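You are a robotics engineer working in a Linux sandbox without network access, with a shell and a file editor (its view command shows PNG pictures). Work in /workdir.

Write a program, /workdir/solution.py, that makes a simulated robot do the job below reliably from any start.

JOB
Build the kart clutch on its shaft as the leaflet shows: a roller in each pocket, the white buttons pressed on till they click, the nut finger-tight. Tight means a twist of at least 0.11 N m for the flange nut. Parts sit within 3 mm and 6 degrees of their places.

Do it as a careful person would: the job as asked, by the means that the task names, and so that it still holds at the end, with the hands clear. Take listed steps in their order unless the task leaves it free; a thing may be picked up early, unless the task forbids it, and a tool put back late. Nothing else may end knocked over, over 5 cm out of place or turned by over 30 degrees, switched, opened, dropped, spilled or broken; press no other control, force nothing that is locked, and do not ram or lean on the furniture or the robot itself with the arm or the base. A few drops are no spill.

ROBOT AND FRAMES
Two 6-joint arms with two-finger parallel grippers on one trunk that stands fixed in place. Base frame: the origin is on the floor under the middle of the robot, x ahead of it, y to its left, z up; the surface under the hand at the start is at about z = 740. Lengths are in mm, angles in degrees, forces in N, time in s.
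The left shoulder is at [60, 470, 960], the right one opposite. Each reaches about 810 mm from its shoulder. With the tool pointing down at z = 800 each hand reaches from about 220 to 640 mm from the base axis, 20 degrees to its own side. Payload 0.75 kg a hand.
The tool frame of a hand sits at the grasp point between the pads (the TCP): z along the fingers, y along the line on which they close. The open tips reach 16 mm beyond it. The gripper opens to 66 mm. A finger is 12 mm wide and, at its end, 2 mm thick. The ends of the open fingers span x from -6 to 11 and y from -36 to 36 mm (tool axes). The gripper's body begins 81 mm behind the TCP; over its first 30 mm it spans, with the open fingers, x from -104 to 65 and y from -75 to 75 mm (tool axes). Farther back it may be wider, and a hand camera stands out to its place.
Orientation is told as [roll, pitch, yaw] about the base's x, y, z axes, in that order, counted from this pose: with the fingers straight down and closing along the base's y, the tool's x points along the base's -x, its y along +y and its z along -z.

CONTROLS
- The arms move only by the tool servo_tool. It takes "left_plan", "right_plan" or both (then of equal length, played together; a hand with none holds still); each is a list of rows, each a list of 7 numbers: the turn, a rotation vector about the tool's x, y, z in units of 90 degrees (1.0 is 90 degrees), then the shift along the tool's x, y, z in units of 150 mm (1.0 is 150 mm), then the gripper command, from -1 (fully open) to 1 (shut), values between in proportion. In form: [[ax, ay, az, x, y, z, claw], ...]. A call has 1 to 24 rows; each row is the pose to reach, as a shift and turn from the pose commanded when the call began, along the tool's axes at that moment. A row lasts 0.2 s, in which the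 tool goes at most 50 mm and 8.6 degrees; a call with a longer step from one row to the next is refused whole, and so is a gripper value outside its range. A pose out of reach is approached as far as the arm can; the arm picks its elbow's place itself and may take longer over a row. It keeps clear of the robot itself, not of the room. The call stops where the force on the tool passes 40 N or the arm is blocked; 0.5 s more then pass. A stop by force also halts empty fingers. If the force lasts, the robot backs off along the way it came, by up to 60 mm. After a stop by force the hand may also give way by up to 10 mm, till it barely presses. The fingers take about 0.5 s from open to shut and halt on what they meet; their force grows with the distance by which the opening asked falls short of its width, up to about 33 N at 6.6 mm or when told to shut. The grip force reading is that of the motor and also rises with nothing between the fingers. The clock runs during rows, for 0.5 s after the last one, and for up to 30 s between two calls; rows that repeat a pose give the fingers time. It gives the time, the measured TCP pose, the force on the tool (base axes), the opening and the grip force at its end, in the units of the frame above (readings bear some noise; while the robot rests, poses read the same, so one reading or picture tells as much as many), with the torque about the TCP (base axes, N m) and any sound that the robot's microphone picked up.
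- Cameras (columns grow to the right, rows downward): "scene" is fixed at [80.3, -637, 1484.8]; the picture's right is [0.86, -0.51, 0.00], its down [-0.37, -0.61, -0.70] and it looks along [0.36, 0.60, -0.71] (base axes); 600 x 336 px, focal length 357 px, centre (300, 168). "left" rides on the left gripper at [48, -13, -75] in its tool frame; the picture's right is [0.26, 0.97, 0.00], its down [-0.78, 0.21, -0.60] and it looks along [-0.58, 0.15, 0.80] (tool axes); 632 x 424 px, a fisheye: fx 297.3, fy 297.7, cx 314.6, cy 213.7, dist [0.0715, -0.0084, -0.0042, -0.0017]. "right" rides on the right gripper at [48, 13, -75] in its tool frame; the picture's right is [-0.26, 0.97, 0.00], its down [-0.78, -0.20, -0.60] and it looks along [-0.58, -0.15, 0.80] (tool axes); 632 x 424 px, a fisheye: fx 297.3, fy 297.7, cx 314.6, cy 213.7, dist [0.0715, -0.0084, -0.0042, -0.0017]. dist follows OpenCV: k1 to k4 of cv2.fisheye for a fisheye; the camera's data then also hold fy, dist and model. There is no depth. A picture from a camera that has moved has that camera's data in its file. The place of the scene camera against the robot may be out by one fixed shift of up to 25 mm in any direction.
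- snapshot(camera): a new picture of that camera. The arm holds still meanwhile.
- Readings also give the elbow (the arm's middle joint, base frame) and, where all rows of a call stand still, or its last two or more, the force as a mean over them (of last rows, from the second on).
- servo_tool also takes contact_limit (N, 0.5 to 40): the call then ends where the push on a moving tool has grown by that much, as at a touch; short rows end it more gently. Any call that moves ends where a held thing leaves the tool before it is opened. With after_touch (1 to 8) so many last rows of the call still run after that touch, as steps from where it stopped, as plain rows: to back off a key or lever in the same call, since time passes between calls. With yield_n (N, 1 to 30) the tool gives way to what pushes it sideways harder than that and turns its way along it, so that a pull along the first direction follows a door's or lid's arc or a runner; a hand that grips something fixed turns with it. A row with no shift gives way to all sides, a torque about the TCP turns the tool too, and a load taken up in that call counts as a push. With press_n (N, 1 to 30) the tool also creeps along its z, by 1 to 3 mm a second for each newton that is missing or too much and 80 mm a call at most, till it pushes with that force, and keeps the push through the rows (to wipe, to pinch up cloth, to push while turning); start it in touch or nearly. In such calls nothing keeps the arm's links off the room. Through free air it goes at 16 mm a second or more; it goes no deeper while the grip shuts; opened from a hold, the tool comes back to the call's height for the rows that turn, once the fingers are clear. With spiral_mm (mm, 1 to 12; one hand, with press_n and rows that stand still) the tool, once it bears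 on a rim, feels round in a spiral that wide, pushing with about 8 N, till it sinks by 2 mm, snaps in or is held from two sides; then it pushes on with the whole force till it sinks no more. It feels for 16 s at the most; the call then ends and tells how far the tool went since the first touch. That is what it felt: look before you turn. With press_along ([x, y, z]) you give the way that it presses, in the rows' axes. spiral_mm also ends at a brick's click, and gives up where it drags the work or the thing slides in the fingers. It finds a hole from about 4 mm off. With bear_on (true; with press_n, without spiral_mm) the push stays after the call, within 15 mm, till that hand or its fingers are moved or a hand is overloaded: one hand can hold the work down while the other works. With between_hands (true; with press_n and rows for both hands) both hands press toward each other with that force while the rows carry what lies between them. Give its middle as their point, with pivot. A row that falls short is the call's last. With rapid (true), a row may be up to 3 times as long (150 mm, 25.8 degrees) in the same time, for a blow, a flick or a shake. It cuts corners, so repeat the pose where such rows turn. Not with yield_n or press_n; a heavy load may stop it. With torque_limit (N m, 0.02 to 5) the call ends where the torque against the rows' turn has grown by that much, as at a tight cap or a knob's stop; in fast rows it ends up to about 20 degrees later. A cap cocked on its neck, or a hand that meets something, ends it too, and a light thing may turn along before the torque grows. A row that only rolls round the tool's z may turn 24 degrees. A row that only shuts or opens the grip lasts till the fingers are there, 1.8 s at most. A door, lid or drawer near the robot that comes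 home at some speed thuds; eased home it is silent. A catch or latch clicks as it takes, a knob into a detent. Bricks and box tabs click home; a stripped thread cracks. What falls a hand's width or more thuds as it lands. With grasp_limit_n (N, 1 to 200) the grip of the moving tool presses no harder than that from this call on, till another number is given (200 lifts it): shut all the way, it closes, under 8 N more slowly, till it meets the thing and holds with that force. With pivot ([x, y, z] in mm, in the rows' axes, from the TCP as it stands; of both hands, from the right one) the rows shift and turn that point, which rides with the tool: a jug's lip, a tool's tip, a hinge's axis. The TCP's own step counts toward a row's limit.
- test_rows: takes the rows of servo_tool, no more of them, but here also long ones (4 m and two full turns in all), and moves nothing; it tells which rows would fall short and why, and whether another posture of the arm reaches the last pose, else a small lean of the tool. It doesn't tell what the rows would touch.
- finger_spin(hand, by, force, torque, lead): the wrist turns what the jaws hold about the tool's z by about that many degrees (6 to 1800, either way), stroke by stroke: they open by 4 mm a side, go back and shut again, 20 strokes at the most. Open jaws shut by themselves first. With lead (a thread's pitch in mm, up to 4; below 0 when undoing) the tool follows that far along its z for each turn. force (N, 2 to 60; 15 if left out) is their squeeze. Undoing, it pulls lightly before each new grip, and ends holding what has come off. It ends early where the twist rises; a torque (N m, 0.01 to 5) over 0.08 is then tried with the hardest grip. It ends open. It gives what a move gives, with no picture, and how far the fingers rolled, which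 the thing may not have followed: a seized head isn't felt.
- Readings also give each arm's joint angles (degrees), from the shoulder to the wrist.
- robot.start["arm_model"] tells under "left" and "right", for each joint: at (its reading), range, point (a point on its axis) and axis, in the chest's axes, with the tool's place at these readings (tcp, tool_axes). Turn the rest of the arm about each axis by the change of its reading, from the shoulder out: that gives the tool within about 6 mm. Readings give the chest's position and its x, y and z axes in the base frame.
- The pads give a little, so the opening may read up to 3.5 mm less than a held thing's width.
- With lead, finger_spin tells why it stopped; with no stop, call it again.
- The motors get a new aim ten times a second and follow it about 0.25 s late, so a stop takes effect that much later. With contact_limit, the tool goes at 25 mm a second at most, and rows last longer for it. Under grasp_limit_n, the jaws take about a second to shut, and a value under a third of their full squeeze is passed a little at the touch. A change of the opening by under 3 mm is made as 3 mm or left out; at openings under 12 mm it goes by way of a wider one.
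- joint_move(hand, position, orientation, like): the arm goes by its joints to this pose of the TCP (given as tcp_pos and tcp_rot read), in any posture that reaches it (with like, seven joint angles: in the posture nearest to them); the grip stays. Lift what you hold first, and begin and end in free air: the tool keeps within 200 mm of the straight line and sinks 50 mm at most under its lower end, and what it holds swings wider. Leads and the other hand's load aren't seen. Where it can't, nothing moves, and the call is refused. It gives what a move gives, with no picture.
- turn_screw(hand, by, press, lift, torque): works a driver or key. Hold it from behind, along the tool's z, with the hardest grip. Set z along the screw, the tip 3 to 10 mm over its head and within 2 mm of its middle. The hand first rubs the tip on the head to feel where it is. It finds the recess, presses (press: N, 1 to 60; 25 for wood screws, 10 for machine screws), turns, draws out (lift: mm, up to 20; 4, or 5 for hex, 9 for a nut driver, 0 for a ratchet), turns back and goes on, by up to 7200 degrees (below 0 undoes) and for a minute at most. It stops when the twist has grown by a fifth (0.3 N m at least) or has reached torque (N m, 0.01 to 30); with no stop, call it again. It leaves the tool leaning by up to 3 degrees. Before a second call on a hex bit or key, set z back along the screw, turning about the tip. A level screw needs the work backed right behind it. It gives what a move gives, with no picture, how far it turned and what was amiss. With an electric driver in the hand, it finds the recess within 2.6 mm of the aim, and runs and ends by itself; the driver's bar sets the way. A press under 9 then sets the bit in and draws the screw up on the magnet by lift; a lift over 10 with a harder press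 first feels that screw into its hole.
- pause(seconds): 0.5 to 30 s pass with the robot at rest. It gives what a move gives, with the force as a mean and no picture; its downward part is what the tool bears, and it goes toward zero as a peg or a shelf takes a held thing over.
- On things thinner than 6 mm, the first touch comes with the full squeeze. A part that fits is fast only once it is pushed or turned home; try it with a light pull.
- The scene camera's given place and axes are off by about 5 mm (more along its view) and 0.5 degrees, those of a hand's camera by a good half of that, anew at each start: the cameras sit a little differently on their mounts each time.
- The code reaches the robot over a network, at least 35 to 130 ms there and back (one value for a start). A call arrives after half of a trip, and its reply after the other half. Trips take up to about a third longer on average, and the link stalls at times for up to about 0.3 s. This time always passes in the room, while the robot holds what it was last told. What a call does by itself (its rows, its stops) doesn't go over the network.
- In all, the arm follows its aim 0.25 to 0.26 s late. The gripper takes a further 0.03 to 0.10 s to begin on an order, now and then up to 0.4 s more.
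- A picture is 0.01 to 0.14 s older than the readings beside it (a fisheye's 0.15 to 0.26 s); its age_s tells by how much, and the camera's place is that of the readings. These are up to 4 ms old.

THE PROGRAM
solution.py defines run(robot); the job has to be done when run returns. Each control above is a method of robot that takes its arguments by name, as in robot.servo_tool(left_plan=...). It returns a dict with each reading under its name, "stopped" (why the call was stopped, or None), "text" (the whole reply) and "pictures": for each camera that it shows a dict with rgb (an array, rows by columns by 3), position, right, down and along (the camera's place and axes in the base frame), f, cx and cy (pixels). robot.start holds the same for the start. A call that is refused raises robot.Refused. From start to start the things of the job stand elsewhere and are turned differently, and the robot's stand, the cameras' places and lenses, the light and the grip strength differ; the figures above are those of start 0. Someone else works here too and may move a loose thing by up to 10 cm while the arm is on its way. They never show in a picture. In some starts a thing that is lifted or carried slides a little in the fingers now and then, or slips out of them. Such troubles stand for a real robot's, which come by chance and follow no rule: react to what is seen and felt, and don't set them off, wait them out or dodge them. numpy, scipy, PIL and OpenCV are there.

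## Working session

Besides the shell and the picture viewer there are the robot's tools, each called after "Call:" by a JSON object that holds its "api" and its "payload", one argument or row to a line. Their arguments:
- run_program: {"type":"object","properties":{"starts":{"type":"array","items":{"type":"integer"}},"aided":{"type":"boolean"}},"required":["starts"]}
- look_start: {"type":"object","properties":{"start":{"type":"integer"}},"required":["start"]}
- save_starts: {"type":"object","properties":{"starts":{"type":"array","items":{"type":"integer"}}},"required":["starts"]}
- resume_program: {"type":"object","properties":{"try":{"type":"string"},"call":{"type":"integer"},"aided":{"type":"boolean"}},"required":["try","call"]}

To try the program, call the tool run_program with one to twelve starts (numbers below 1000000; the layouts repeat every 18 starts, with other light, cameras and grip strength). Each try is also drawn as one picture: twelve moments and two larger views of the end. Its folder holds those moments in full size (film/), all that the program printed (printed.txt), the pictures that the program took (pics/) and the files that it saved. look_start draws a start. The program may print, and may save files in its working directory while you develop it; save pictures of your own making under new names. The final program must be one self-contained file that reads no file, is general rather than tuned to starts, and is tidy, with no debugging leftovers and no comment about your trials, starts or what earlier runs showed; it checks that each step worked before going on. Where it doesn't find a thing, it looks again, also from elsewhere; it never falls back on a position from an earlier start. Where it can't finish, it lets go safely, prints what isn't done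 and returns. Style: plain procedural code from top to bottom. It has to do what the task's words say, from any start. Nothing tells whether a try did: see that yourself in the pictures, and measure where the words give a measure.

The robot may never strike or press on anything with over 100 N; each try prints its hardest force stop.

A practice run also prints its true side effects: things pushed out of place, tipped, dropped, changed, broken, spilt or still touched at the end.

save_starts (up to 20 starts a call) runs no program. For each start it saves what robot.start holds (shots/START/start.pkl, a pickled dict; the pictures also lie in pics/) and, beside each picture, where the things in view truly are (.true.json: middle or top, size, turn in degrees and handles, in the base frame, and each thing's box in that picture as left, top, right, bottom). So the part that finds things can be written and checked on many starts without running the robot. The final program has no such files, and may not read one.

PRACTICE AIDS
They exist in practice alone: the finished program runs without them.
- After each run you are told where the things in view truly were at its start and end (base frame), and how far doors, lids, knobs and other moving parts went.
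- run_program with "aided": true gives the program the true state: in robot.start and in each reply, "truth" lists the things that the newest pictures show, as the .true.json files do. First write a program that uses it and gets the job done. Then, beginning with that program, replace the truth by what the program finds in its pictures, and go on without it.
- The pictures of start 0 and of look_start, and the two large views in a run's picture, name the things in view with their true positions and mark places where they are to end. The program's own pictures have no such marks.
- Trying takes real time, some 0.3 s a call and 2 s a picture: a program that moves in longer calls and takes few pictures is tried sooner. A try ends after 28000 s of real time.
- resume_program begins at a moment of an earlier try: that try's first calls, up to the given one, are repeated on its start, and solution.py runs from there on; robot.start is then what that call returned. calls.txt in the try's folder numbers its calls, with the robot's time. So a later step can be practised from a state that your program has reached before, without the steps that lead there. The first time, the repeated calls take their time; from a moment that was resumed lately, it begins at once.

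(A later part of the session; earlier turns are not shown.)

```bash
cd /workdir && cat src/55_survey.py src/60_find.py
```

```text
# ---------------------------------------------------------------- looking round

SURVEY = np.array([[27, 41, 46, 21, 86, -109], [2, 23, 72, -21, 84, -89], [8, 28, 70, -17, 118, -12],
                   [0, 32, 60, 14, 118, 21], [18, 32, 62, 18, 117, 2], [35, 38, 47, 17, 77, 90],
                   [45, 32, 66, -10, 62, 40], [11, -7, 112, 17, 89, 7]], float)
PARKED = np.array([0.0, -10, 100, 0, 90, 0])


def sided(hand, q):
    """The right arm's joint vector mirrored for the left."""
    return q * MIRROR if hand == 'left' else q


PARK = {hand: sided(hand, PARKED) for hand in HANDS}


def look(robot, hand):
    rest(robot, hand)
    picture = robot.snapshot(camera=hand)['pictures'][hand]
    view = locate({'hand': hand, 'q': ARM[hand]['q'], 'width': ARM[hand]['width'], 'rgb': picture['rgb']})
    view['clear'] = clear_of_fingers(view)
    return view


def survey(robot, swing=0):
    """Pictures of the whole bench from both hands, the arms swung by this angle."""
    views = []
    for hand in HANDS:
        ARM[hand]['claw'] = -1.0
        follow(robot, hand, [PARK[hand]])
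    for hand in HANDS:
        for q in SURVEY + [swing, 0, 0, 0, 0, 0]:
            follow(robot, hand, [sided(hand, q)])
            views.append(look(robot, hand))
        follow(robot, hand, [PARK[hand]])
    return views


def masked(view, points):
    """The picture without what these points enclose."""
    hidden = np.zeros_like(view['clear'])
    cv2.fillConvexPoly(hidden, cv2.convexHull(project(view, points).round().astype(np.int32)), 1)
    return dict({key: view[key] for key in ('hand', 'rgb', 'eye', 'axes')},
                clear=view['clear'] * (1 - cv2.dilate(hidden, disc(3))))


# ---------------------------------------------------------------- finding the parts
# A tint is a colour's lightness, redness and yellowness against the bench's wood.

LEVEL = np.eye(3)[:2]

# count, radius and height as it stands, lowest and highest tint, and the ring that has this tint
KINDS = {
    'ramp plate': (1, 50, 16, (-2, -2, -3), (2, -0.15, -0.6), (16, 46)),
    'sliding sheave': (1, 52, 34, (-1.2, -0.32, -0.62), (1, -0.05, -0.2), (14, 49)),
    'fixed sheave': (1, 52, 58, (-1.2, -0.2, 0.12), (1, 0.13, 2), (14, 49)),
    'roller': (6, 9, 13, (-2, -3, -0.45), (1, -0.28, 2), (0, 7)),
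    'idler': (1, 17, 14, (-2, 0.13, 0.05), (1, 2, 2), (12, 17)),
    'spacer': (1, 16, 10, (-3, -0.3, -0.7), (-0.3, 0.04, -0.05), (9, 15.5)),
    'washer': (1, 16, 5, (-0.35, -0.3, -0.62), (1, 0, -0.14), (7.5, 15)),
    'nut': (1, 12.5, 14, (-2, -0.15, 0.14), (1, 0.15, 2), (5, 12)),
    'button': (3, 6.5, 21, (-0.05, -0.3, -0.62), (1, 0, -0.13), (0, 7))}
ROLLING = ('roller', 'button')
ROBOT_FRONT = 175
JIG_TINT, JIG_SIZE, JIG_HEIGHT = ((-1.3, 0.0, -0.6), (0.1, 0.5, -0.08)), np.array([128, 148]), 16
THINGS = []
WORK = {'mistaken': [], 'rests': [], 'failed': []}


def wood_colour(view):
    """The wood's colour in a picture, judged by its hue in this camera's other pictures."""
    if 'wood' not in view:
        top, seen = top_view(view, level_grid((200, -600), (680, 560), TABLE, 4.0), 0.3)
        colours = top[seen] if seen.sum() > 100 else view['rgb'][view['clear'] > 0].astype(np.float32)
        known = ARM[view['hand']].get('wood', np.median(colours, axis=0))
        tints = tint_of(colours, known)
        alike = (np.abs(tints) < [0.6, 0.08, 0.14]).all(1)
        view['wood'] = np.median(colours[alike], axis=0) if alike.sum() > 100 else known
    return view['wood']


def tint_of(colours, wood):
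    logs = np.log(colours + 10) - np.log(wood + 10)
    return logs @ np.array([[2, 2, 2], [6, -6, 0], [3, 3, -6]], np.float32).T / 6


def tint_map(views, grid):
    """Median tint of a level grid over several pictures, and where any of them shows it."""
    layers = np.full((len(views),) + grid.shape, np.nan, np.float32)
    for layer, view in zip(layers, views):
        top, seen = top_view(view, grid, 0.4)
        layer[seen] = tint_of(top[seen], wood_colour(view))
    layers.sort(axis=0)
    count = np.isfinite(layers[..., :1]).sum(0, keepdims=True)
    tints = np.nan_to_num(sum(np.take_along_axis(layers, k, 0)[0] for k in ((count - 1) // 2, count // 2)) / 2)
    seen = count[0, ..., 0] > 0
    wood = ((np.abs(tints) < [0.45, 0.09, 0.18]).all(2) & seen).astype(np.float32)
    size = (int(130 / (grid[1, 0, 0] - grid[0, 0, 0])),) * 2
    drift = cv2.blur(tints * wood[..., None], size) / (cv2.blur(wood, size)[..., None] + 0.03)
    return (tints - drift) * seen[..., None], seen


def within(tints, low, high):
    """How surely each tint lies between two others (0 to 1)."""
    margin = np.minimum(tints - np.float32(low), np.float32(high) - tints) / np.float32([0.2, 0.07, 0.1])
    return np.clip(0.5 + margin.min(-1), 0, 1)


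def blob_scores(tints, grid, kind):
    """How much each place of a map looks like the middle of such a part."""
    low, high, (inner, outer) = KINDS[kind][3:]
    step = grid[1, 0, 0] - grid[0, 0, 0]
    span = np.arange(-int((outer + 14) / step), int((outer + 14) / step) + 1) * step
    radii = np.hypot(span[:, None], span)
    body, around = (radii >= inner) & (radii <= outer), (radii > outer + 6) & (radii < outer + 14)
    return cv2.filter2D(within(tints, low, high), -1, (body / body.sum() - around / around.sum()).astype(np.float32))


def lying(yaw):
    """Axes of a part that lies with its own axis pointing to this azimuth."""
    return rot_z(yaw) @ rot_y(90)


def is_lying(thing):
    return abs(thing['turn'][2, 2]) < 0.7


def nearest_views(views, point, count):
    """The pictures that show a point from nearest."""
    showing = [view for view in views if sample(view['clear'], project(view, point)[None, None])[0, 0]]
    return sorted(showing, key=lambda view: np.linalg.norm(view['eye'] - point))[:count]


def hole_depth(view, position, turn):
    """How much darker the middle of a button's nearer end is than the ring round it; None if no end shows."""
    facing = unit(view['eye'] - position) @ turn[:, 2]
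    span = np.linspace(-2, 2, 9)
    spots = lattice(span, span, [10.5 * np.sign(facing)])[:, None] + np.vstack([circle(1, 0), circle(4.3, 0)])[:, 0]
    pixels = project(view, position + spots @ turn.T)
    if abs(facing) < 0.4 or sample(view['clear'], pixels, cv2.INTER_NEAREST).mean() < 0.7:
        return None
    grey = np.log(sample(view['rgb'].astype(np.float32), pixels).mean(2) + 10)
    return (np.sort(grey[:, 13:])[:, 2] - grey[:, :13].mean(1)).max()


def likeness(view, kind, positions, turns):
    """How much of a part has the part's hue in a picture (0 to 1), at one or many poses."""
    _, radius, height, low, high, (inner, outer) = KINDS[kind]
    if kind in ROLLING:
        spots = np.tile(circle(3, radius * 0.8)[::2, 0], (4, 1))
        spots = spots + np.linspace(4 - height / 2, height / 2 - 4, 4).repeat(8)[:, None] * turns[..., None, :, 2]
    else:
        top = {'fixed sheave': 6, 'sliding sheave': 18, 'ramp plate': 4, 'nut': 8}.get(kind, height)
        spots = circle((inner + outer) / 2, top)[:, 0]
    pixels = project(view, positions[..., None, :] + spots)
    shown = sample(view['clear'], pixels, cv2.INTER_NEAREST)
    tints = tint_of(sample(view['rgb'], pixels).astype(np.float32), wood_colour(view))
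    return (shown * within(tints, (-9,) + low[1:], (9,) + high[1:])).sum(-1) / np.maximum(shown.sum(-1), 4)


def postures(kind, place):
    """The poses in which a part may rest at a place."""
    floor = TABLE + JIG_HEIGHT * (np.abs(place - WORK['axis'])[:2] < JIG_SIZE / 2).all()
    if kind == 'roller':
        racked = any(gap(place, rest_place) < 15 for rest_place in WORK['rests'])
        return [(at_height(place, floor + z), lying(yaw)) for z in (9, 17)[racked:] for yaw in (0, 90)]
    if kind == 'button':
        return [(at_height(place, floor + 6.5), lying(yaw)) for yaw in range(0, 360, 90)]
    return [(at_height(place, floor), np.eye(3))]


def twists_for(kind, turn, angle):
    """The turn about the vertical that a picture can tell for a part."""
    return [angle * UP] if abs(turn[2, 2]) < 0.7 or 'marks' in SHAPES[kind] else []


def size_up(views, kind, place):
    """Fit a part that was spotted near a place."""
    views = nearest_views(views, place, 4)
    reach = 14 if kind == 'sliding sheave' else 7
    fits = [fit_pose(views, kind, position, turn, reach * LEVEL, twists_for(kind, turn, 60), tinted=kind in ROLLING)
            for position, turn in postures(kind, place) if views]
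    position, turn, support = max(fits, key=lambda fit: fit[2], default=(place, np.eye(3), 0))
    return {'kind': kind, 'position': position, 'turn': turn, 'support': support, 'fitted': False, 'lost': False}


def spot(views, tints, grid, free, kind, count):
    """The likeliest parts of a kind on the free places of a map."""
    scores = blob_scores(tints, grid, kind) * free
    found = []
    while len(found) < count + 2 and scores.max() > 0.22:
        place = grid.reshape(-1, 3)[scores.argmax()]
        thing = size_up(views, kind, place)
        doubts = sum(gap(place, other) < 15 for other in WORK['mistaken'])
        thing['score'] = scores.max() * thing['support'] * 0.6 ** doubts
        dbg('   spot', kind, thing['position'], scores.max(), thing['support'])
        found.append(thing)
        scores[np.linalg.norm(grid - place, axis=2) < 2 * KINDS[kind][1] + 6] = 0
    return [thing for thing in sorted(found, key=lambda thing: -thing['score'])[:count] if thing['score'] > 0.24]


def outside(grid, things, margin=4):
    """Mask of the grid's places that none of these things covers."""
    free = np.ones(grid.shape[:2], bool)
    for thing in things:
        free &= np.linalg.norm(grid[..., :2] - thing['position'][:2], axis=2) > KINDS[thing['kind']][1] + margin
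    return free


def find_jig(views, tints, grid):
    """Find the shaft, and mark the leaflet and what else stands behind the jig."""
    step = grid[1, 0, 0] - grid[0, 0, 0]
    scores = cv2.blur(within(tints, *JIG_TINT), tuple((JIG_SIZE[::-1] / step).astype(int).tolist()))
    place = at_height(grid.reshape(-1, 3)[scores.argmax()], TABLE)
    views = nearest_views(views, place + 30 * UP, 6)
    WORK['axis'], _, support = fit_pose(views, 'collar', place, np.eye(3), 14 * LEVEL)
    paper = ((tints[..., 2] < -0.13) & (grid[..., 0] > place[0] + 80)).astype(np.uint8)
    _, labels, boxes, _ = cv2.connectedComponentsWithStats(cv2.morphologyEx(paper, cv2.MORPH_OPEN, disc(3 / step)))
    WORK['leaflet'] = np.zeros(grid.shape[:2], np.uint8)
    for label, (left, _, wide, _, _) in enumerate(boxes):
        if label and 200 < wide * step < 800 and left > 0:
            points = np.argwhere(labels == label)[:, ::-1]
            behind = np.c_[points[:, 0], np.full(len(points), len(grid))]
            cv2.fillConvexPoly(WORK['leaflet'], cv2.convexHull(np.vstack([points, behind])), 1)
    return scores.max() > 0.45 and support > 0.25


def find_bench(views):
    """Find the jig and the part of the bench on which things may lie; tells whether that worked."""
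    for hand in HANDS:
        ARM[hand]['wood'] = np.median([wood_colour(view) for view in views if view['hand'] == hand], axis=0)
    grid = level_grid(BENCH_LOW, BENCH_HIGH, TABLE + 8, MAP_STEP)
    tints, seen = tint_map(views, grid)
    if not find_jig(views, tints, grid):
        return False
    wood = ((np.abs(tints) < [0.6, 0.1, 0.18]).all(2) & seen).astype(np.uint8)
    _, labels, boxes, _ = cv2.connectedComponentsWithStats(cv2.morphologyEx(wood, cv2.MORPH_OPEN, disc(6)))
    left, _, wide, _, _ = boxes[1 + boxes[1:, 4].argmax()]
    WORK['free'] = (WORK['leaflet'] == 0) & (np.abs(grid - WORK['axis'])[..., :2] > JIG_SIZE / 2).any(2)
    WORK['free'][:, :left + 4] = WORK['free'][:, left + wide - 4:] = WORK['free'][grid[..., 0] <= ROBOT_FRONT] = False
    return True


def find_parts(views):
    """Add to THINGS those missing parts that the pictures show."""
    grid = level_grid(BENCH_LOW, BENCH_HIGH, TABLE + 8, MAP_STEP)
    tints, raised = (tint_map(views, grid + z * UP)[0] for z in (0, 12))
    for kind in KINDS:
        missing = KINDS[kind][0] - sum(thing['kind'] == kind for thing in THINGS)
        if missing > 0:
            THINGS.extend(spot(views, raised if kind == 'roller' else tints, grid,
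                               WORK['free'] & outside(grid, THINGS), kind, missing))
    racked = [thing['position'] for thing in loose('roller') if abs(thing['position'][2] - TABLE - 17) < 1]
    WORK['rests'] += racked if len(racked) > 2 else []


def loose(kind):
    return [thing for thing in THINGS if thing['kind'] == kind and not thing['fitted'] and not thing['lost']]


def fitted(kind):
    return [thing for thing in THINGS if thing['kind'] == kind and thing['fitted']]
```

```bash
cd /workdir && cat src/65_plan.py
```

```text
# ---------------------------------------------------------------- room for the hand

# Parts as stacks of discs: (radius, top).
DISCS = {'fixed sheave': [(52, 6), (30, 12), (12, 58)], 'sliding sheave': [(52, 20), (16.5, 32)],
         'ramp plate': [(50, 4), (15, 16)], 'roller': [(9, 9)], 'button': [(6.5, 10.5)]}
SHAFT_TOP = 126.0


def raise_disc(heights, centre, radius, top):
    mask = np.zeros(heights.shape, np.uint8)
    cell = (np.asarray(centre[:2]) - BENCH_LOW) / MAP_STEP * 8
    cv2.circle(mask, (int(cell[1]), int(cell[0])), int(radius / MAP_STEP * 8), 1, -1, shift=3)
    np.maximum(heights, np.float32(top) * mask, out=heights)


def map_ground():
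    """Heights of what stays put: bench, robot, leaflet, jig and shaft."""
    grid = level_grid(BENCH_LOW, BENCH_HIGH, TABLE, MAP_STEP)
    depth = cv2.distanceTransform(WORK['leaflet'], cv2.DIST_L2, 3) * MAP_STEP
    heights = np.minimum(TABLE + (10 + 2 * depth) * (depth > 0), TABLE + 270).astype(np.float32)
    heights[(np.abs(grid - WORK['axis'])[..., :2] <= JIG_SIZE / 2).all(2)] = TABLE + JIG_HEIGHT
    for bolt in lattice((-55, 55), (-65, 65), (0,)):
        raise_disc(heights, WORK['axis'] + bolt, 8, TABLE + 22)
    heights[grid[..., 0] < ROBOT_FRONT] = TABLE + 95
    sides = grid[WORK['free'], 1]
    heights[(grid[..., 1] < sides.min() - 50) | (grid[..., 1] > sides.max() + 50)] = TABLE + 200
    raise_disc(heights, WORK['axis'], 22, TABLE + 30)
    raise_disc(heights, WORK['axis'], 8.5, TABLE + 112)
    raise_disc(heights, WORK['axis'], 6, TABLE + SHAFT_TOP)
    WORK['ground'] = heights


def post_places(sheave, z):
    return [sheave['position'] + sheave['turn'] @ (POST_RADIUS * heading(angle) + z * UP) for angle in POSTS]


def height_maps(without=None, built=False):
    """How high things stand over the bench: closely for the fingers, widely for the rest of the hand."""
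    heights = WORK['ground'].copy()
    if built:
        raise_disc(heights, WORK['axis'], 56, TABLE + 118)
    for place in [(a + b) / 2 for a in WORK['rests'] for b in WORK['rests'] if gap(a, b) < 110]:
        raise_disc(heights, place, 26, TABLE + 12)
    for thing in THINGS:
        kind, position = thing['kind'], thing['position']
        if kind == 'sliding sheave' and all(thing is not held for held in HELD.values()):
            for post in post_places(thing, 33.5):
                raise_disc(heights, post, 2.5, post[2])
        if thing is not without and not thing['lost']:
            for radius, top in DISCS.get(kind, [KINDS[kind][1:3]]):
                raise_disc(heights, position, radius + 4 * (kind == 'button' and is_lying(thing)), position[2] + top)
    return heights, cv2.dilate(heights, disc(5))


def room_under(heights, points):
    """The least height of each set of points over a height map."""
    cells = np.clip(((points[..., :2] - BENCH_LOW) / MAP_STEP + 0.5).astype(int), 0, np.array(heights.shape) - 1)
    return (points[..., 2] - heights[cells[..., 0], cells[..., 1]]).min(-1)


def both_fingers(width):
    return np.vstack([finger_points(width, side) for side in (-1, 1)])


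def pose_costs(hand, positions, turns, widths, rise, maps):
    """How awkward tool poses are, entered from `rise` above; infinite where they can't be taken."""
    costs = 2 * (1 + turns[:, 2, 2] + sum(strain(rough_joints(hand, positions + h * UP, turns)) for h in (0, rise)))
    able = np.isfinite(costs)
    room = room_under(maps[1], positions[able, None] + HAND_BODY @ turns[able].transpose(0, 2, 1))
    costs[able] += np.where(room > 5, np.maximum((22 - room) / 17, 0) ** 2, np.inf)
    able = np.isfinite(costs)
    fingers = both_fingers(0) + widths[able, None, None] * (both_fingers(1) - both_fingers(0))
    points = positions[able, None] + fingers @ turns[able].transpose(0, 2, 1)
    costs[able] += np.where(room_under(maps[0], points) > -1.5, 0, np.inf) + 0.4 * (room_under(maps[1], points) < -1.5)
    costs[able] += 2 * ((points[..., 0] < ROBOT_FRONT + 14) & (points[..., 2] > TABLE + 38)).any(1)
    sight_line = np.linspace(FINGER_TIP, mount(hand)[0], 9)[2:6] @ turns[able].transpose(0, 2, 1)
    costs[able] += 1.5 * (room_under(maps[1], positions[able, None] + sight_line) < 13 - rise)
    for tried_hand, position, turn in WORK['failed']:
        alike = (np.linalg.norm(positions - position, axis=1) < 20) & ((turns * turn).sum((1, 2)) > 2.9)
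        costs += 1.5 * alike * (tried_hand == hand)
    return costs


# ---------------------------------------------------------------- choosing grips
# A grip is the tool's place and axes in the part's own axes, the width between the pads, and a risk.

# width between the pads, and how high over the part's foot the finger tips end
UPRIGHT_GRIP = {'spacer': (32, 2), 'fixed sheave': (24, 34), 'idler': (34, 3), 'sliding sheave': (33, 23.5),
                'ramp plate': (29.5, 5.5), 'washer': (32, 0), 'nut': (18, 6)}
LEANS = (-35, -25, -10, 0, 10, 20, 28, 35, 40, 45, 50)
SLACK = 7.0


def grip_at(thing, point, facing, lean, width, risk=0.0, tilt=0.0):
    """The grip whose fingers' lowest corner is level with a point and whose pads close over it."""
    turn = rot(tilt * heading(facing)) @ tool_turn(facing, lean)
    aside = 5 * np.clip(lean / 55, -1, 1)
    lift = (5 - abs(aside)) * abs(np.sin(np.radians(lean))) + (width + SLACK) / 2 * abs(np.sin(np.radians(tilt)))
    aside -= FINGER_TIP[0] * (thing['kind'] == 'nut')
    position = point + lift * UP - turn @ (FINGER_TIP + [aside, 0, 0])
    return {'place': (position - thing['position']) @ thing['turn'], 'turn': thing['turn'].T @ turn,
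            'width': width, 'risk': risk}


def final_grips(thing):
    """The grips on a part, as it lies, that serve to fit it."""
    kind, middle, axis = thing['kind'], thing['position'], thing['turn'][:, 2]
    if kind == 'roller':
        return [grip_at(thing, middle - 1.5 * UP, azimuth(axis) + turn, lean, 13) for turn in (90, 270) for lean in LEANS]
    if kind == 'button':
        return [grip_at(thing, middle + 3 * axis - 5 * UP, azimuth(-axis), lean, 13) for lean in LEANS if lean > 30]
    (width, height), yaw = UPRIGHT_GRIP[kind], azimuth(thing['turn'][:, 0])
    turns, most = (range(30, 360, 60), 20) if kind == 'nut' else (range(0, 360, 15), 90)
    return [grip_at(thing, middle + height * UP, yaw + turn, lean, width)
            for turn in turns for lean in LEANS if abs(lean) <= most]


def other_grips(thing):
    """Further grips, good enough to carry a part to a better place."""
    kind, middle, axis = thing['kind'], thing['position'], thing['turn'][:, 2]
    if kind == 'nut':
        return [grip_at(thing, middle + 5 * UP, azimuth(thing['turn'][:, 0]) + turn, lean,
                        *((18, 0.7) if turn % 60 == 30 else (21, 1.5))) for turn in range(0, 360, 10) for lean in LEANS]
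    if kind == 'button':
        return [grip_at(thing, middle + shift * axis - 5 * UP, azimuth(axis) + turn, lean,
                        round(np.abs(heading(turn)) @ [13, 21, 0]),
                        0.7 + abs(heading(2 * turn)[1]) + abs(shift) / 6 + abs(tilt) / 12, tilt)
                for turn in range(0, 360, 10) for lean in LEANS for tilt in (-12, 0, 12)
                for shift in ((-5, 0, 5) if abs(wrap(turn, 180)) <= 30 else (0,))]
    return []


def tool_for(grip, position, turn):
    """The tool's pose when a part in this grip has that pose."""
    return position + turn @ grip['place'], turn @ grip['turn']


def grip_costs(grips, poses, rise, maps):
    """Costs by hand, pose of the part and grip."""
    positions, turns = (np.array(values) for values in zip(*poses))
    places = positions[:, None] + np.array([grip['place'] for grip in grips]) @ turns.transpose(0, 2, 1)
    tools = turns[:, None] @ np.array([grip['turn'] for grip in grips])
    widths = np.tile([grip['width'] + SLACK for grip in grips], len(poses))
    batches = np.array_split(np.arange(len(widths)), 1 + len(widths) // 1500)
    costs = [pose_costs(hand, places.reshape(-1, 3)[batch], tools.reshape(-1, 3, 3)[batch], widths[batch], rise, maps)
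             for hand in HANDS for batch in batches]
    return np.hstack(costs).reshape(2, len(poses), len(grips))


def twist_costs(grips, poses, angle, maps):
    """Costs by hand, pose and grip of turning a part by an angle about the vertical."""
    return np.max([grip_costs(grips, [(position, rot_z(part) @ turn) for position, turn in poses], 0, maps)
                   for part in np.linspace(0, angle, abs(angle) // 15 + 1)], axis=0)


def seat_costs(thing, grips, seats, maps):
    rise = 25 if thing['kind'] in ROLLING else TABLE + SHAFT_TOP + 12 - seats[0][0][2]
    costs = grip_costs(grips, seats, rise, maps)
    if thing['kind'] == 'nut':
        costs += twist_costs(grips, seats, -60, maps) + [25 * (1 + grip['turn'][2, 2]) for grip in grips]
    return costs


def resting(thing, place=(0, 0), yaw=0):
    """The part as it would rest on the bench at a place."""
    height = {'roller': 9, 'button': 6.5}.get(thing['kind'], 0)
    return dict(thing, position=at_height(place, TABLE + height), turn=lying(yaw) if height else rot_z(yaw))


def free_places(thing, maps):
    """Places of the bench with room to put a part down and take it again."""
    bare = (maps[0] <= TABLE) & WORK['free']
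    room = cv2.distanceTransform(bare.astype(np.uint8), cv2.DIST_L2, 3) * MAP_STEP
    places = level_grid(BENCH_LOW, BENCH_HIGH, TABLE, MAP_STEP)[::20, ::20]
    wanted = max(KINDS[thing['kind']][1] + 18, 42)
    return places[(room[::20, ::20] > wanted) & (places[..., 0] > 250) & (places[..., 0] < 560)
                  & (np.abs(places[..., 1]) < 380)]


def taking_costs(thing, grips, maps):
    return grip_costs(grips, [(thing['position'], thing['turn'])], 25, maps) + [grip['risk'] for grip in grips]


def best_plan(costs, grips, goals, direct):
    hand, goal, grip = np.unravel_index(costs.argmin(), costs.shape)
    return {'cost': costs.min(), 'hand': HANDS[hand], 'grip': grips[grip], 'goal': goals[goal], 'direct': direct}


def plan_direct(thing, seats):
    """The cheapest way to bring a part straight to one of its seats."""
    maps, grips = height_maps(thing), final_grips(thing)
    return best_plan(taking_costs(thing, grips, maps) + seat_costs(thing, grips, seats, maps), grips, seats, True)


def bench_stops(thing, maps):
    """Poses in which a part could be put down on the bench."""
    stops = [resting(thing, place, yaw) for place in free_places(thing, maps) for yaw in range(0, 360, 30)]
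    return [(stop['position'], stop['turn']) for stop in stops + [resting(thing, WORK['axis'])]]


def plan_detour(thing, seats):
    """The cheapest way to bring a part to a place on the bench from which it can go to a seat."""
    maps, later, grips = height_maps(thing), height_maps(thing, built=True), final_grips(thing) + other_grips(thing)
    take = taking_costs(thing, grips, maps)
    best = np.argsort(take.min((0, 1)))[:40]
    grips, take = [grips[k] for k in best], take[..., best]
    stops = bench_stops(thing, maps)
    again = final_grips(resting(thing))
    again = again[::1 if len(again) < 50 else 5]
    onward = grip_costs(again, stops, 25, later) + seat_costs(thing, again, seats, maps).min(1, keepdims=True)
    costs = 0.6 * (take + grip_costs(grips, stops, 25, maps)) + onward.min((0, 2))[:, None] + 1.5
    return best_plan(costs, grips, stops, False)


def plan_move(thing, seats):
    plan = plan_direct(thing, seats)
    return plan if plan['cost'] < 3 else min(plan, plan_detour(thing, seats), key=lambda plan: plan['cost'])


def in_shadow(thing):
    """Whether the finished clutch would make a part much harder to take."""
    grips = final_grips(thing) + other_grips(thing)
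    now, later = (taking_costs(thing, grips, height_maps(thing, built)).min() for built in (False, True))
    return later > now + 1 or np.isinf(later)
```

```bash
cd /workdir && cat src/70_handling.py
```

```text
# ---------------------------------------------------------------- getting about

MASS = {'spacer': 0.04, 'fixed sheave': 0.35, 'idler': 0.04, 'sliding sheave': 0.3, 'ramp plate': 0.2}


def held_pose(hand):
    """Position and axes of the part in a hand."""
    (tip, tool), grip = pose(hand), HELD[hand]['grip']
    turn = tool @ grip['turn'].T
    return tip - turn @ grip['place'], turn


def in_tool(hand, points=np.zeros(3)):
    """Points of the held part in the tool frame."""
    grip = HELD[hand]['grip']
    return (points - grip['place']) @ grip['turn']


def foot_of(kind):
    return {'roller': -6.5, 'button': -10.5}.get(kind, 0.0)


def top_of(thing):
    kind = thing['kind']
    return thing['position'][2] + (KINDS[kind][1] if is_lying(thing) else foot_of(kind) + KINDS[kind][2])


def hull_of(kind):
    radius, height = KINDS[kind][1:3]
    rings = (radius, 0), (radius / 2, 0), (min(radius, 17), height)
    return np.vstack([circle(ring, foot_of(kind) + z)[:, 0] for ring, z in rings])


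def room_at(hand, q, heights):
    """How high the hand and what it holds are over a height map."""
    points = [HAND_BODY, both_fingers(ARM[hand]['width'])]
    points += [in_tool(hand, hull_of(HELD[hand]['kind']))] if HELD[hand] else []
    tip, tool = true_tool(hand, q)
    return room_under(heights, tip + np.vstack(points) @ tool.T)


def raised(hand, q, by):
    """Joint readings with the finger tips straight higher; the tool tilts where the arm is too short."""
    tip, tool = true_tool(hand, q)
    upper = joints_for(hand, tip + by * UP, tool)
    if not strain(upper) < strain(q) + 0.15 or not np.isfinite(strain(upper)):
        upper = nudged(hand, q, FINGER_TIP, by * UP, joints=(0, 1, 2))
    return np.clip(upper, JOINT_LOW, JOINT_HIGH)


def withdraw(robot, hand):
    """Go straight up until the hand and what it holds are over everything near."""
    heights, path = cv2.dilate(height_maps(HELD[hand])[1], disc(8)), [ARM[hand]['q']]
    while room_at(hand, path[-1], heights) < 8 and len(path) < 16:
        path.append(raised(hand, path[-1], 8))
    follow(robot, hand, path[1:], 0.25, False)


def travel(robot, hand, goal):
    """Go to these joint readings over whatever stands between, and over loose parts wherever they may be."""
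    if np.abs(ARM[OTHER[hand]]['q'] - PARK[OTHER[hand]]).max() > 8 and goal is not PARK[hand]:
        travel(robot, OTHER[hand], PARK[OTHER[hand]])
    if ARM[hand]['astray']:
        reset_aim(robot, hand)
    tallest = max([KINDS[kind][2] for kind in KINDS if not fitted(kind)], default=0)
    heights = np.maximum(height_maps(HELD[hand])[1], TABLE + tallest - 6)
    out, back = [ARM[hand]['q']], [goal]
    for _ in range(30):
        rooms = [room_at(hand, q, heights) for q in np.linspace(out[-1], back[-1], 24)]
        if min(rooms) > 14:
            break
        lower = min(out, back, key=lambda path: true_tool(hand, path[-1])[0][2])
        lower = out if rooms[0] <= 14 else back if rooms[-1] <= 14 else lower
        lower.append(raised(hand, lower[-1], 16))
    follow(robot, hand, out[1:] + back[::-1])


def look_at(robot, hand, target, distance, slant):
    """A picture of a point from this far, about `slant` degrees off the vertical."""
    turns = np.array([tool_turn(facing, lean) for facing in range(0, 360, 15) for lean in range(-20, 55, 10)])
    place = mount(hand)[0]
    ray = unit(FINGER_TIP + [14, 0, 0] - place)
    positions = target - turns @ (place + distance * ray)
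    costs = pose_costs(hand, positions, turns, np.full(len(turns), 66), 0, height_maps())
    costs += ((np.degrees(np.arccos(-turns[:, 2] @ ray)) - slant) / 12) ** 2
    costs += np.abs(rough_joints(hand, positions, turns) - ARM[hand]['q']).max(1) / 150
    if not np.isfinite(costs.min()):
        raise RuntimeError('the %s hand has no place to look from' % hand)
    ARM[hand]['claw'] = -1.0
    travel(robot, hand, joints_for(hand, positions[costs.argmin()], turns[costs.argmin()]))
    return look(robot, hand)


def nearer_hand(point):
    return min(HANDS, key=lambda hand: gap(point, SHOULDER[hand]))


def off_by(hand, point, goal):
    tip, tool = pose(hand)
    return goal - tip - tool @ point


def bring(robot, hand, point, goal, level, upright=1.5):
    """Nudge a point of the tool through free air until it is within these distances of a goal."""
    for k in range(7):
        error = off_by(hand, point, goal)
        if np.hypot(error[0], error[1]) < level + 0.1 * k and abs(error[2]) < upright:
            break
        if k and bearing(hand) > 10:
            raise RuntimeError('the %s hand bears on something' % hand)
        tip, tool = pose(hand)
        if np.linalg.norm(error) > 4:
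            q = joints_for(hand, tip + error, tool)
        else:
            q = nudged(hand, ARM[hand]['q'], point, error, joints=(3, 4, 5))
            if abs(true_tool(hand, q)[0][2] - tip[2] - error[2]) > 0.7 * upright:
                q = nudged(hand, ARM[hand]['q'], point, error)
        follow(robot, hand, [q])
    dbg('bring', k, off_by(hand, point, goal))


def slide(robot, hand, point, goal, turn=None):
    """Move a point of the tool slowly along a straight line, the tool keeping near a turn."""
    tool, error = pose(hand)[1], off_by(hand, point, goal)
    turn = tool if turn is None else turn
    if np.linalg.norm(error) < 14 and np.linalg.norm(rotvec(turn @ tool.T)) < 2:
        path = [nudged(hand, ARM[hand]['q'], point, error)]
    else:
        path = [joints_for(hand, goal - share * error - turn @ point, turn) for share in (0.75, 0.5, 0.25, 0)]
    return follow(robot, hand, path, 0.1, False)


def arc(hand, point, centre, turn, angle):
    """Joint readings that turn the tool about the vertical from a turn on, a point of it staying at a centre."""
    turns = [rot_z(part) @ turn for part in np.linspace(0, angle, int(abs(angle) / 10) + 2)[1:]]
    return np.array([joints_for(hand, centre - turn @ point, turn) for turn in turns])


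# ---------------------------------------------------------------- taking and leaving parts

def viewpoint(hand, position, turn, maps):
    """Joint readings a little back from a tool pose, from which the camera sees what it would grip."""
    places = np.array([position - back * turn[:, 2] + up * UP for back, up in ((32, 14), (20, 24), (0, 32), (0, 25))])
    costs = pose_costs(hand, places, np.array([turn] * 4), np.full(4, 50), 0, maps) + [0, 0.5, 1, 3]
    return joints_for(hand, places[costs.argmin() if np.isfinite(costs.min()) else -1], turn)


def tell_ends(view, button, position, turn):
    """Fit a lying button both ways round, and tell its open end from its cap."""
    ends = sorted([turn, turn @ rot_x(180)], key=lambda turn: (view['eye'] - position) @ turn[:, 2])
    fits = [fit_pose([view], 'button', position, turn, 3 * LEVEL, [15 * UP], tinted=True) for turn in ends]
    fits = [fit_pose([view], 'button', position, turn, 0.6 * LEVEL) for position, turn, _ in fits]
    depth = hole_depth(view, *fits[0][:2])
    dbg('  hole', depth, fits[0][2], fits[1][2])
    trust, button['trust'] = button.get('trust', 0.01), 0.04
    if depth is None or 0.1 < depth < 0.5:
        return max(fits, key=lambda fit: fit[2] + trust * fit[1][:, 2] @ button['turn'][:, 2])
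    return fits[int(depth < 0.3)]


def sight(view, thing):
    """Measure a part in a close picture; tells whether it lies as it was thought to."""
    kind, place = thing['kind'], thing['position']
    yaws = {'button': (0, 90, 180, 270), 'roller': (0, 90), 'sliding sheave': (0, 60), 'ramp plate': (0, 60)}
    reach, angle = (16, 48) if is_lying(thing) else (8, 32)
    turns = [rot_z(yaw) @ thing['turn'] for yaw in yaws.get(kind, [0])]
    fits = [fit_pose([view], kind, place, turn, reach * LEVEL, twists_for(kind, turn, angle), tinted=kind in ROLLING)
            for turn in turns]
    position, turn, support = max(fits, key=lambda fit: fit[2])
    if support < 0.35 and gap(place, WORK['axis']) < 6:
        position, _, support = fit_pose([view], kind, place, turn, [*4 * LEVEL, 3 * UP], 22 * LEVEL, 0.02)
    dbg('  fits', np.round([100 * fit[2] for fit in fits]))
    if support < (0.15 if kind in ROLLING else 0.3) or likeness(view, kind, position, turn) < 0.05:
        dbg('sight failed', kind, position - place, support, likeness(view, kind, position, turn))
        thing.update(lost=not thing['fitted'])
        WORK['mistaken'] += [] if 'grip' in thing else [place]
        raise RuntimeError('the %s is not where it was' % kind)
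    if kind == 'button':
        position, turn, support = tell_ends(view, thing, position, turn)
    shifted, turned = gap(position, place), np.linalg.norm(rotvec(turn @ thing['turn'].T))
    dbg('sight', kind, position - place, turned, support, likeness(view, kind, position, turn))
    thing.update(position=position, turn=turn)
    return shifted < 6 and turned < 12


def note_grip(view, position, turn):
    """Keep how the part lies in the hand that took this picture."""
    thing = HELD[view['hand']]
    thing['grip'] = dict(thing['grip'], place=(view['tip'] - position) @ turn, turn=turn.T @ view['tool'])


def take(robot, hand, thing, grip):
    """Grip a part; tells whether it lay so that this grip could be taken."""
    ARM[hand]['claw'] = 1 - 50 / 33
    travel(robot, hand, viewpoint(hand, *tool_for(grip, thing['position'], thing['turn']), height_maps(thing)))
    if not sight(look(robot, hand), thing):
        return False
    position, turn = tool_for(grip, thing['position'], thing['turn'])
    tips = position + turn @ FINGER_TIP
    above = max(top_of(thing) + 6 - tips[2], 10) * UP
    ARM[hand]['claw'] = 1 - (grip['width'] + SLACK + 1) / 33
    follow(robot, hand, [joints_for(hand, position + above, turn)], 0.3)
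    bring(robot, hand, FINGER_TIP, tips + above, 1.2, 4)
    for _ in range(3):
        if abs(off_by(hand, FINGER_TIP, tips)[2]) > 0.9:
            slide(robot, hand, FINGER_TIP, tips)
    dbg('down', off_by(hand, FINGER_TIP, tips), ARM[hand]['force'])
    if off_by(hand, FINGER_TIP, tips)[2] < -4.5:
        raise RuntimeError('the fingers met something over the %s' % thing['kind'])
    width = set_grip(robot, hand, 0)
    dbg('gripped', off_by(hand, FINGER_TIP, tips), width)
    if not -5 < width - grip['width'] < 2.5 and (not grip['risk'] or width < 8):
        set_grip(robot, hand, max(width, grip['width']) + SLACK)
        raise RuntimeError('the grip on the %s missed' % thing['kind'])
    view = look(robot, hand)
    across = unit(at_height(view['tool'][:, 1], 0))
    middle = thing['position'] + across * ((view['tip'] + view['tool'] @ FINGER_TIP - thing['position']) @ across)
    position, turn, support = fit_pose([view], thing['kind'], middle, thing['turn'],
                                       [0.7 * across, 4 * np.cross(UP, across)],
                                       twists_for(thing['kind'], thing['turn'], 10), 0.04, thing['kind'] in ROLLING)
    dbg('in hand', (position - middle) @ np.array([np.cross(across, UP), across, UP]).T, support)
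    HELD[hand], LOAD[hand], thing['grip'] = thing, MASS.get(thing['kind'], 0.0), grip
    note_grip(view, position, turn)
    return True


def check_grip(view):
    """Measure again how the part lies in the hand; tells whether it has stayed as it was."""
    hand = view['hand']
    (position, turn), (x, y, z), kind = held_pose(hand), view['tool'].T, HELD[hand]['kind']
    doubt = [2 * x, y, 3.5 * z] if kind in ROLLING else [0.7 * x, 0.7 * y]
    fits = [fit_pose([view], kind, position, turn, shifts, twists, 0.03, kind == 'roller')
            for shifts, twists in ((doubt, []), ([7 * x, y, 7 * z], []), ([7 * x, y, 7 * z], [16 * y]))]
    best = np.argmax([fit[2] for fit in fits] / np.array([1, 1.25, 1.6 if kind in ROLLING else 1.35]))
    dbg('regrip', best, (fits[0][0] - position) @ view['tool'], (fits[best][0] - position) @ view['tool'], rotvec(fits[2][1] @ turn.T) @ y, np.round([100 * fit[2] for fit in fits]))
    found = fits[best][2] > (0.15 if kind == 'roller' else 0.3)
    if found:
        note_grip(view, *fits[best][:2])
    if not found or best and kind in ('nut', 'button'):
        raise RuntimeError('the %s has shifted too far in the fingers' % kind)
    return best == 0


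def without_held(view):
    position, turn = held_pose(view['hand'])
    return masked(view, position + hull_of(HELD[view['hand']]['kind']) @ turn.T)


def hover(robot, hand, position, turn):
    """Carry the held part to a pose in the air; gives a picture in which its place in the hand is known."""
    travel(robot, hand, joints_for(hand, *tool_for(HELD[hand]['grip'], position, turn)))
    for _ in range(3):
        view = look(robot, hand)
        if check_grip(view):
            break
        q = joints_for(hand, *tool_for(HELD[hand]['grip'], position, turn))
        if not np.isfinite(strain(q)):
            raise RuntimeError('the %s has turned too far in the fingers' % HELD[hand]['kind'])
        follow(robot, hand, [q], 0.2)
    return view


def feel_round(robot, hand, point, radius):
    """Circle with a light push, so that a part finds its way past the edge it rests on."""
    q = ARM[hand]['q']
    path = [nudged(hand, q, point, radius * heading(angle) - 3 * UP, radius * heading(2 * angle)[1])
            for angle in range(0, 450, 45)]
    follow(robot, hand, path + [nudged(hand, q, point, -3 * UP)], 0.08, False)


def work_down(robot, hand, point, goal, edges, leeway):
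    """Lower a point of the held part past edges at these heights over a goal; gives the height that is left."""
    turn, radii, stalls, lifts = pose(hand)[1], [3, 4, 5, 6], 0, 0
    for _ in range(60):
        left = -off_by(hand, point, goal)[2]
        if left < 1:
            break
        step = np.clip(min([left - edge for edge in edges if edge < left + 3] + [left]) + 2, 5.5, 13)
        slide(robot, hand, point, goal + max(left - step, -2) * UP, turn)
        error = off_by(hand, point, goal)
        dbg('sink', left, step, error, ARM[hand]['force'])
        stalls = stalls + 1 if left + error[2] < 1.5 else 0
        if stalls <= (0 if bearing(hand) > 3.5 else 2) and bearing(hand) < 14:
            continue
        if -error[2] < leeway or not radii:
            break
        stalls = 0
        if lifts < 3 and gap(error, (0, 0)) > 1.6 and any(abs(error[2] + edge) < 2.5 for edge in edges):
            lifts += 1
            slide(robot, hand, point, goal + (6 - error[2]) * UP, turn)
            bring(robot, hand, point, goal + (4 - error[2]) * UP, 0.8, 2)
            continue
        feel_round(robot, hand, point, radii.pop(0))
        dbg('felt', off_by(hand, point, goal), ARM[hand]['force'])
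        if off_by(hand, point, goal)[2] - error[2] > 1.8:
            goal = goal - 0.7 * at_height(off_by(hand, point, goal), 0)
    return -off_by(hand, point, goal)[2]


def let_go(robot, hand):
    thing = HELD[hand]
    rest(robot, hand)
    thing['position'], thing['turn'] = held_pose(hand)
    LOAD[hand], HELD[hand] = 0.0, None
    set_grip(robot, hand, ARM[hand]['width'] + SLACK + 2)
    withdraw(robot, hand)


def put_down(robot, hand, position, turn):
    """Set the held part on the bench."""
    thing = HELD[hand]
    travel(robot, hand, joints_for(hand, *tool_for(thing['grip'], position + 18 * UP, turn)))
    work_down(robot, hand, in_tool(hand), position - 0.5 * UP, [], 25)
    dbg('put down', off_by(hand, in_tool(hand), position))
    let_go(robot, hand)
    thing.update(resting(thing, thing['position'], azimuth(thing['turn'][:, 2 * is_lying(thing)])))


def free_hands(robot):
    """After a setback: lift both hands clear, and put down what they hold."""
    for hand in HANDS:
        rest(robot, hand)
        if HELD[hand] and (HELD[hand]['fitted'] or HELD[hand].get('started')):
            let_go(robot, hand)
        withdraw(robot, hand)
        if HELD[hand]:
            thing, maps = HELD[hand], height_maps(HELD[hand])
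            stops = bench_stops(thing, maps)
            costs = grip_costs([thing['grip']], stops, 25, maps)[HANDS.index(hand), :, 0]
            put_down(robot, hand, *stops[costs.argmin()])


def without_clutch(views):
    built = WORK['axis'] + np.vstack([circle(52, z)[:, 0] for z in (40, 110)])
    return [masked(view, built) for view in views] if fitted('fixed sheave') else views


def seek(robot, kind):
    """Look for parts that went missing: round where they were, then over the whole bench."""
    places = [thing['position'] for thing in THINGS if thing['lost']]
    THINGS[:] = [thing for thing in THINGS if not thing['lost']]
    for place in places:
        find_parts(without_clutch([look_at(robot, nearer_hand(place), at_height(place, TABLE) + 50 * heading(angle),
                                           300, 15) for angle in (0, 120, 240)]))
    for swing in (7, -6, 0):
        if loose(kind):
            break
        for hand in HANDS:
            travel(robot, hand, PARK[hand])
        views = without_clutch(survey(robot, swing))
        WORK['mistaken'] = WORK['mistaken'] if swing else []
        THINGS[:] = [thing for thing in THINGS if thing['fitted']]
        find_parts(views)
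    if not loose(kind):
        raise LookupError('no %s is to be seen' % kind)
```

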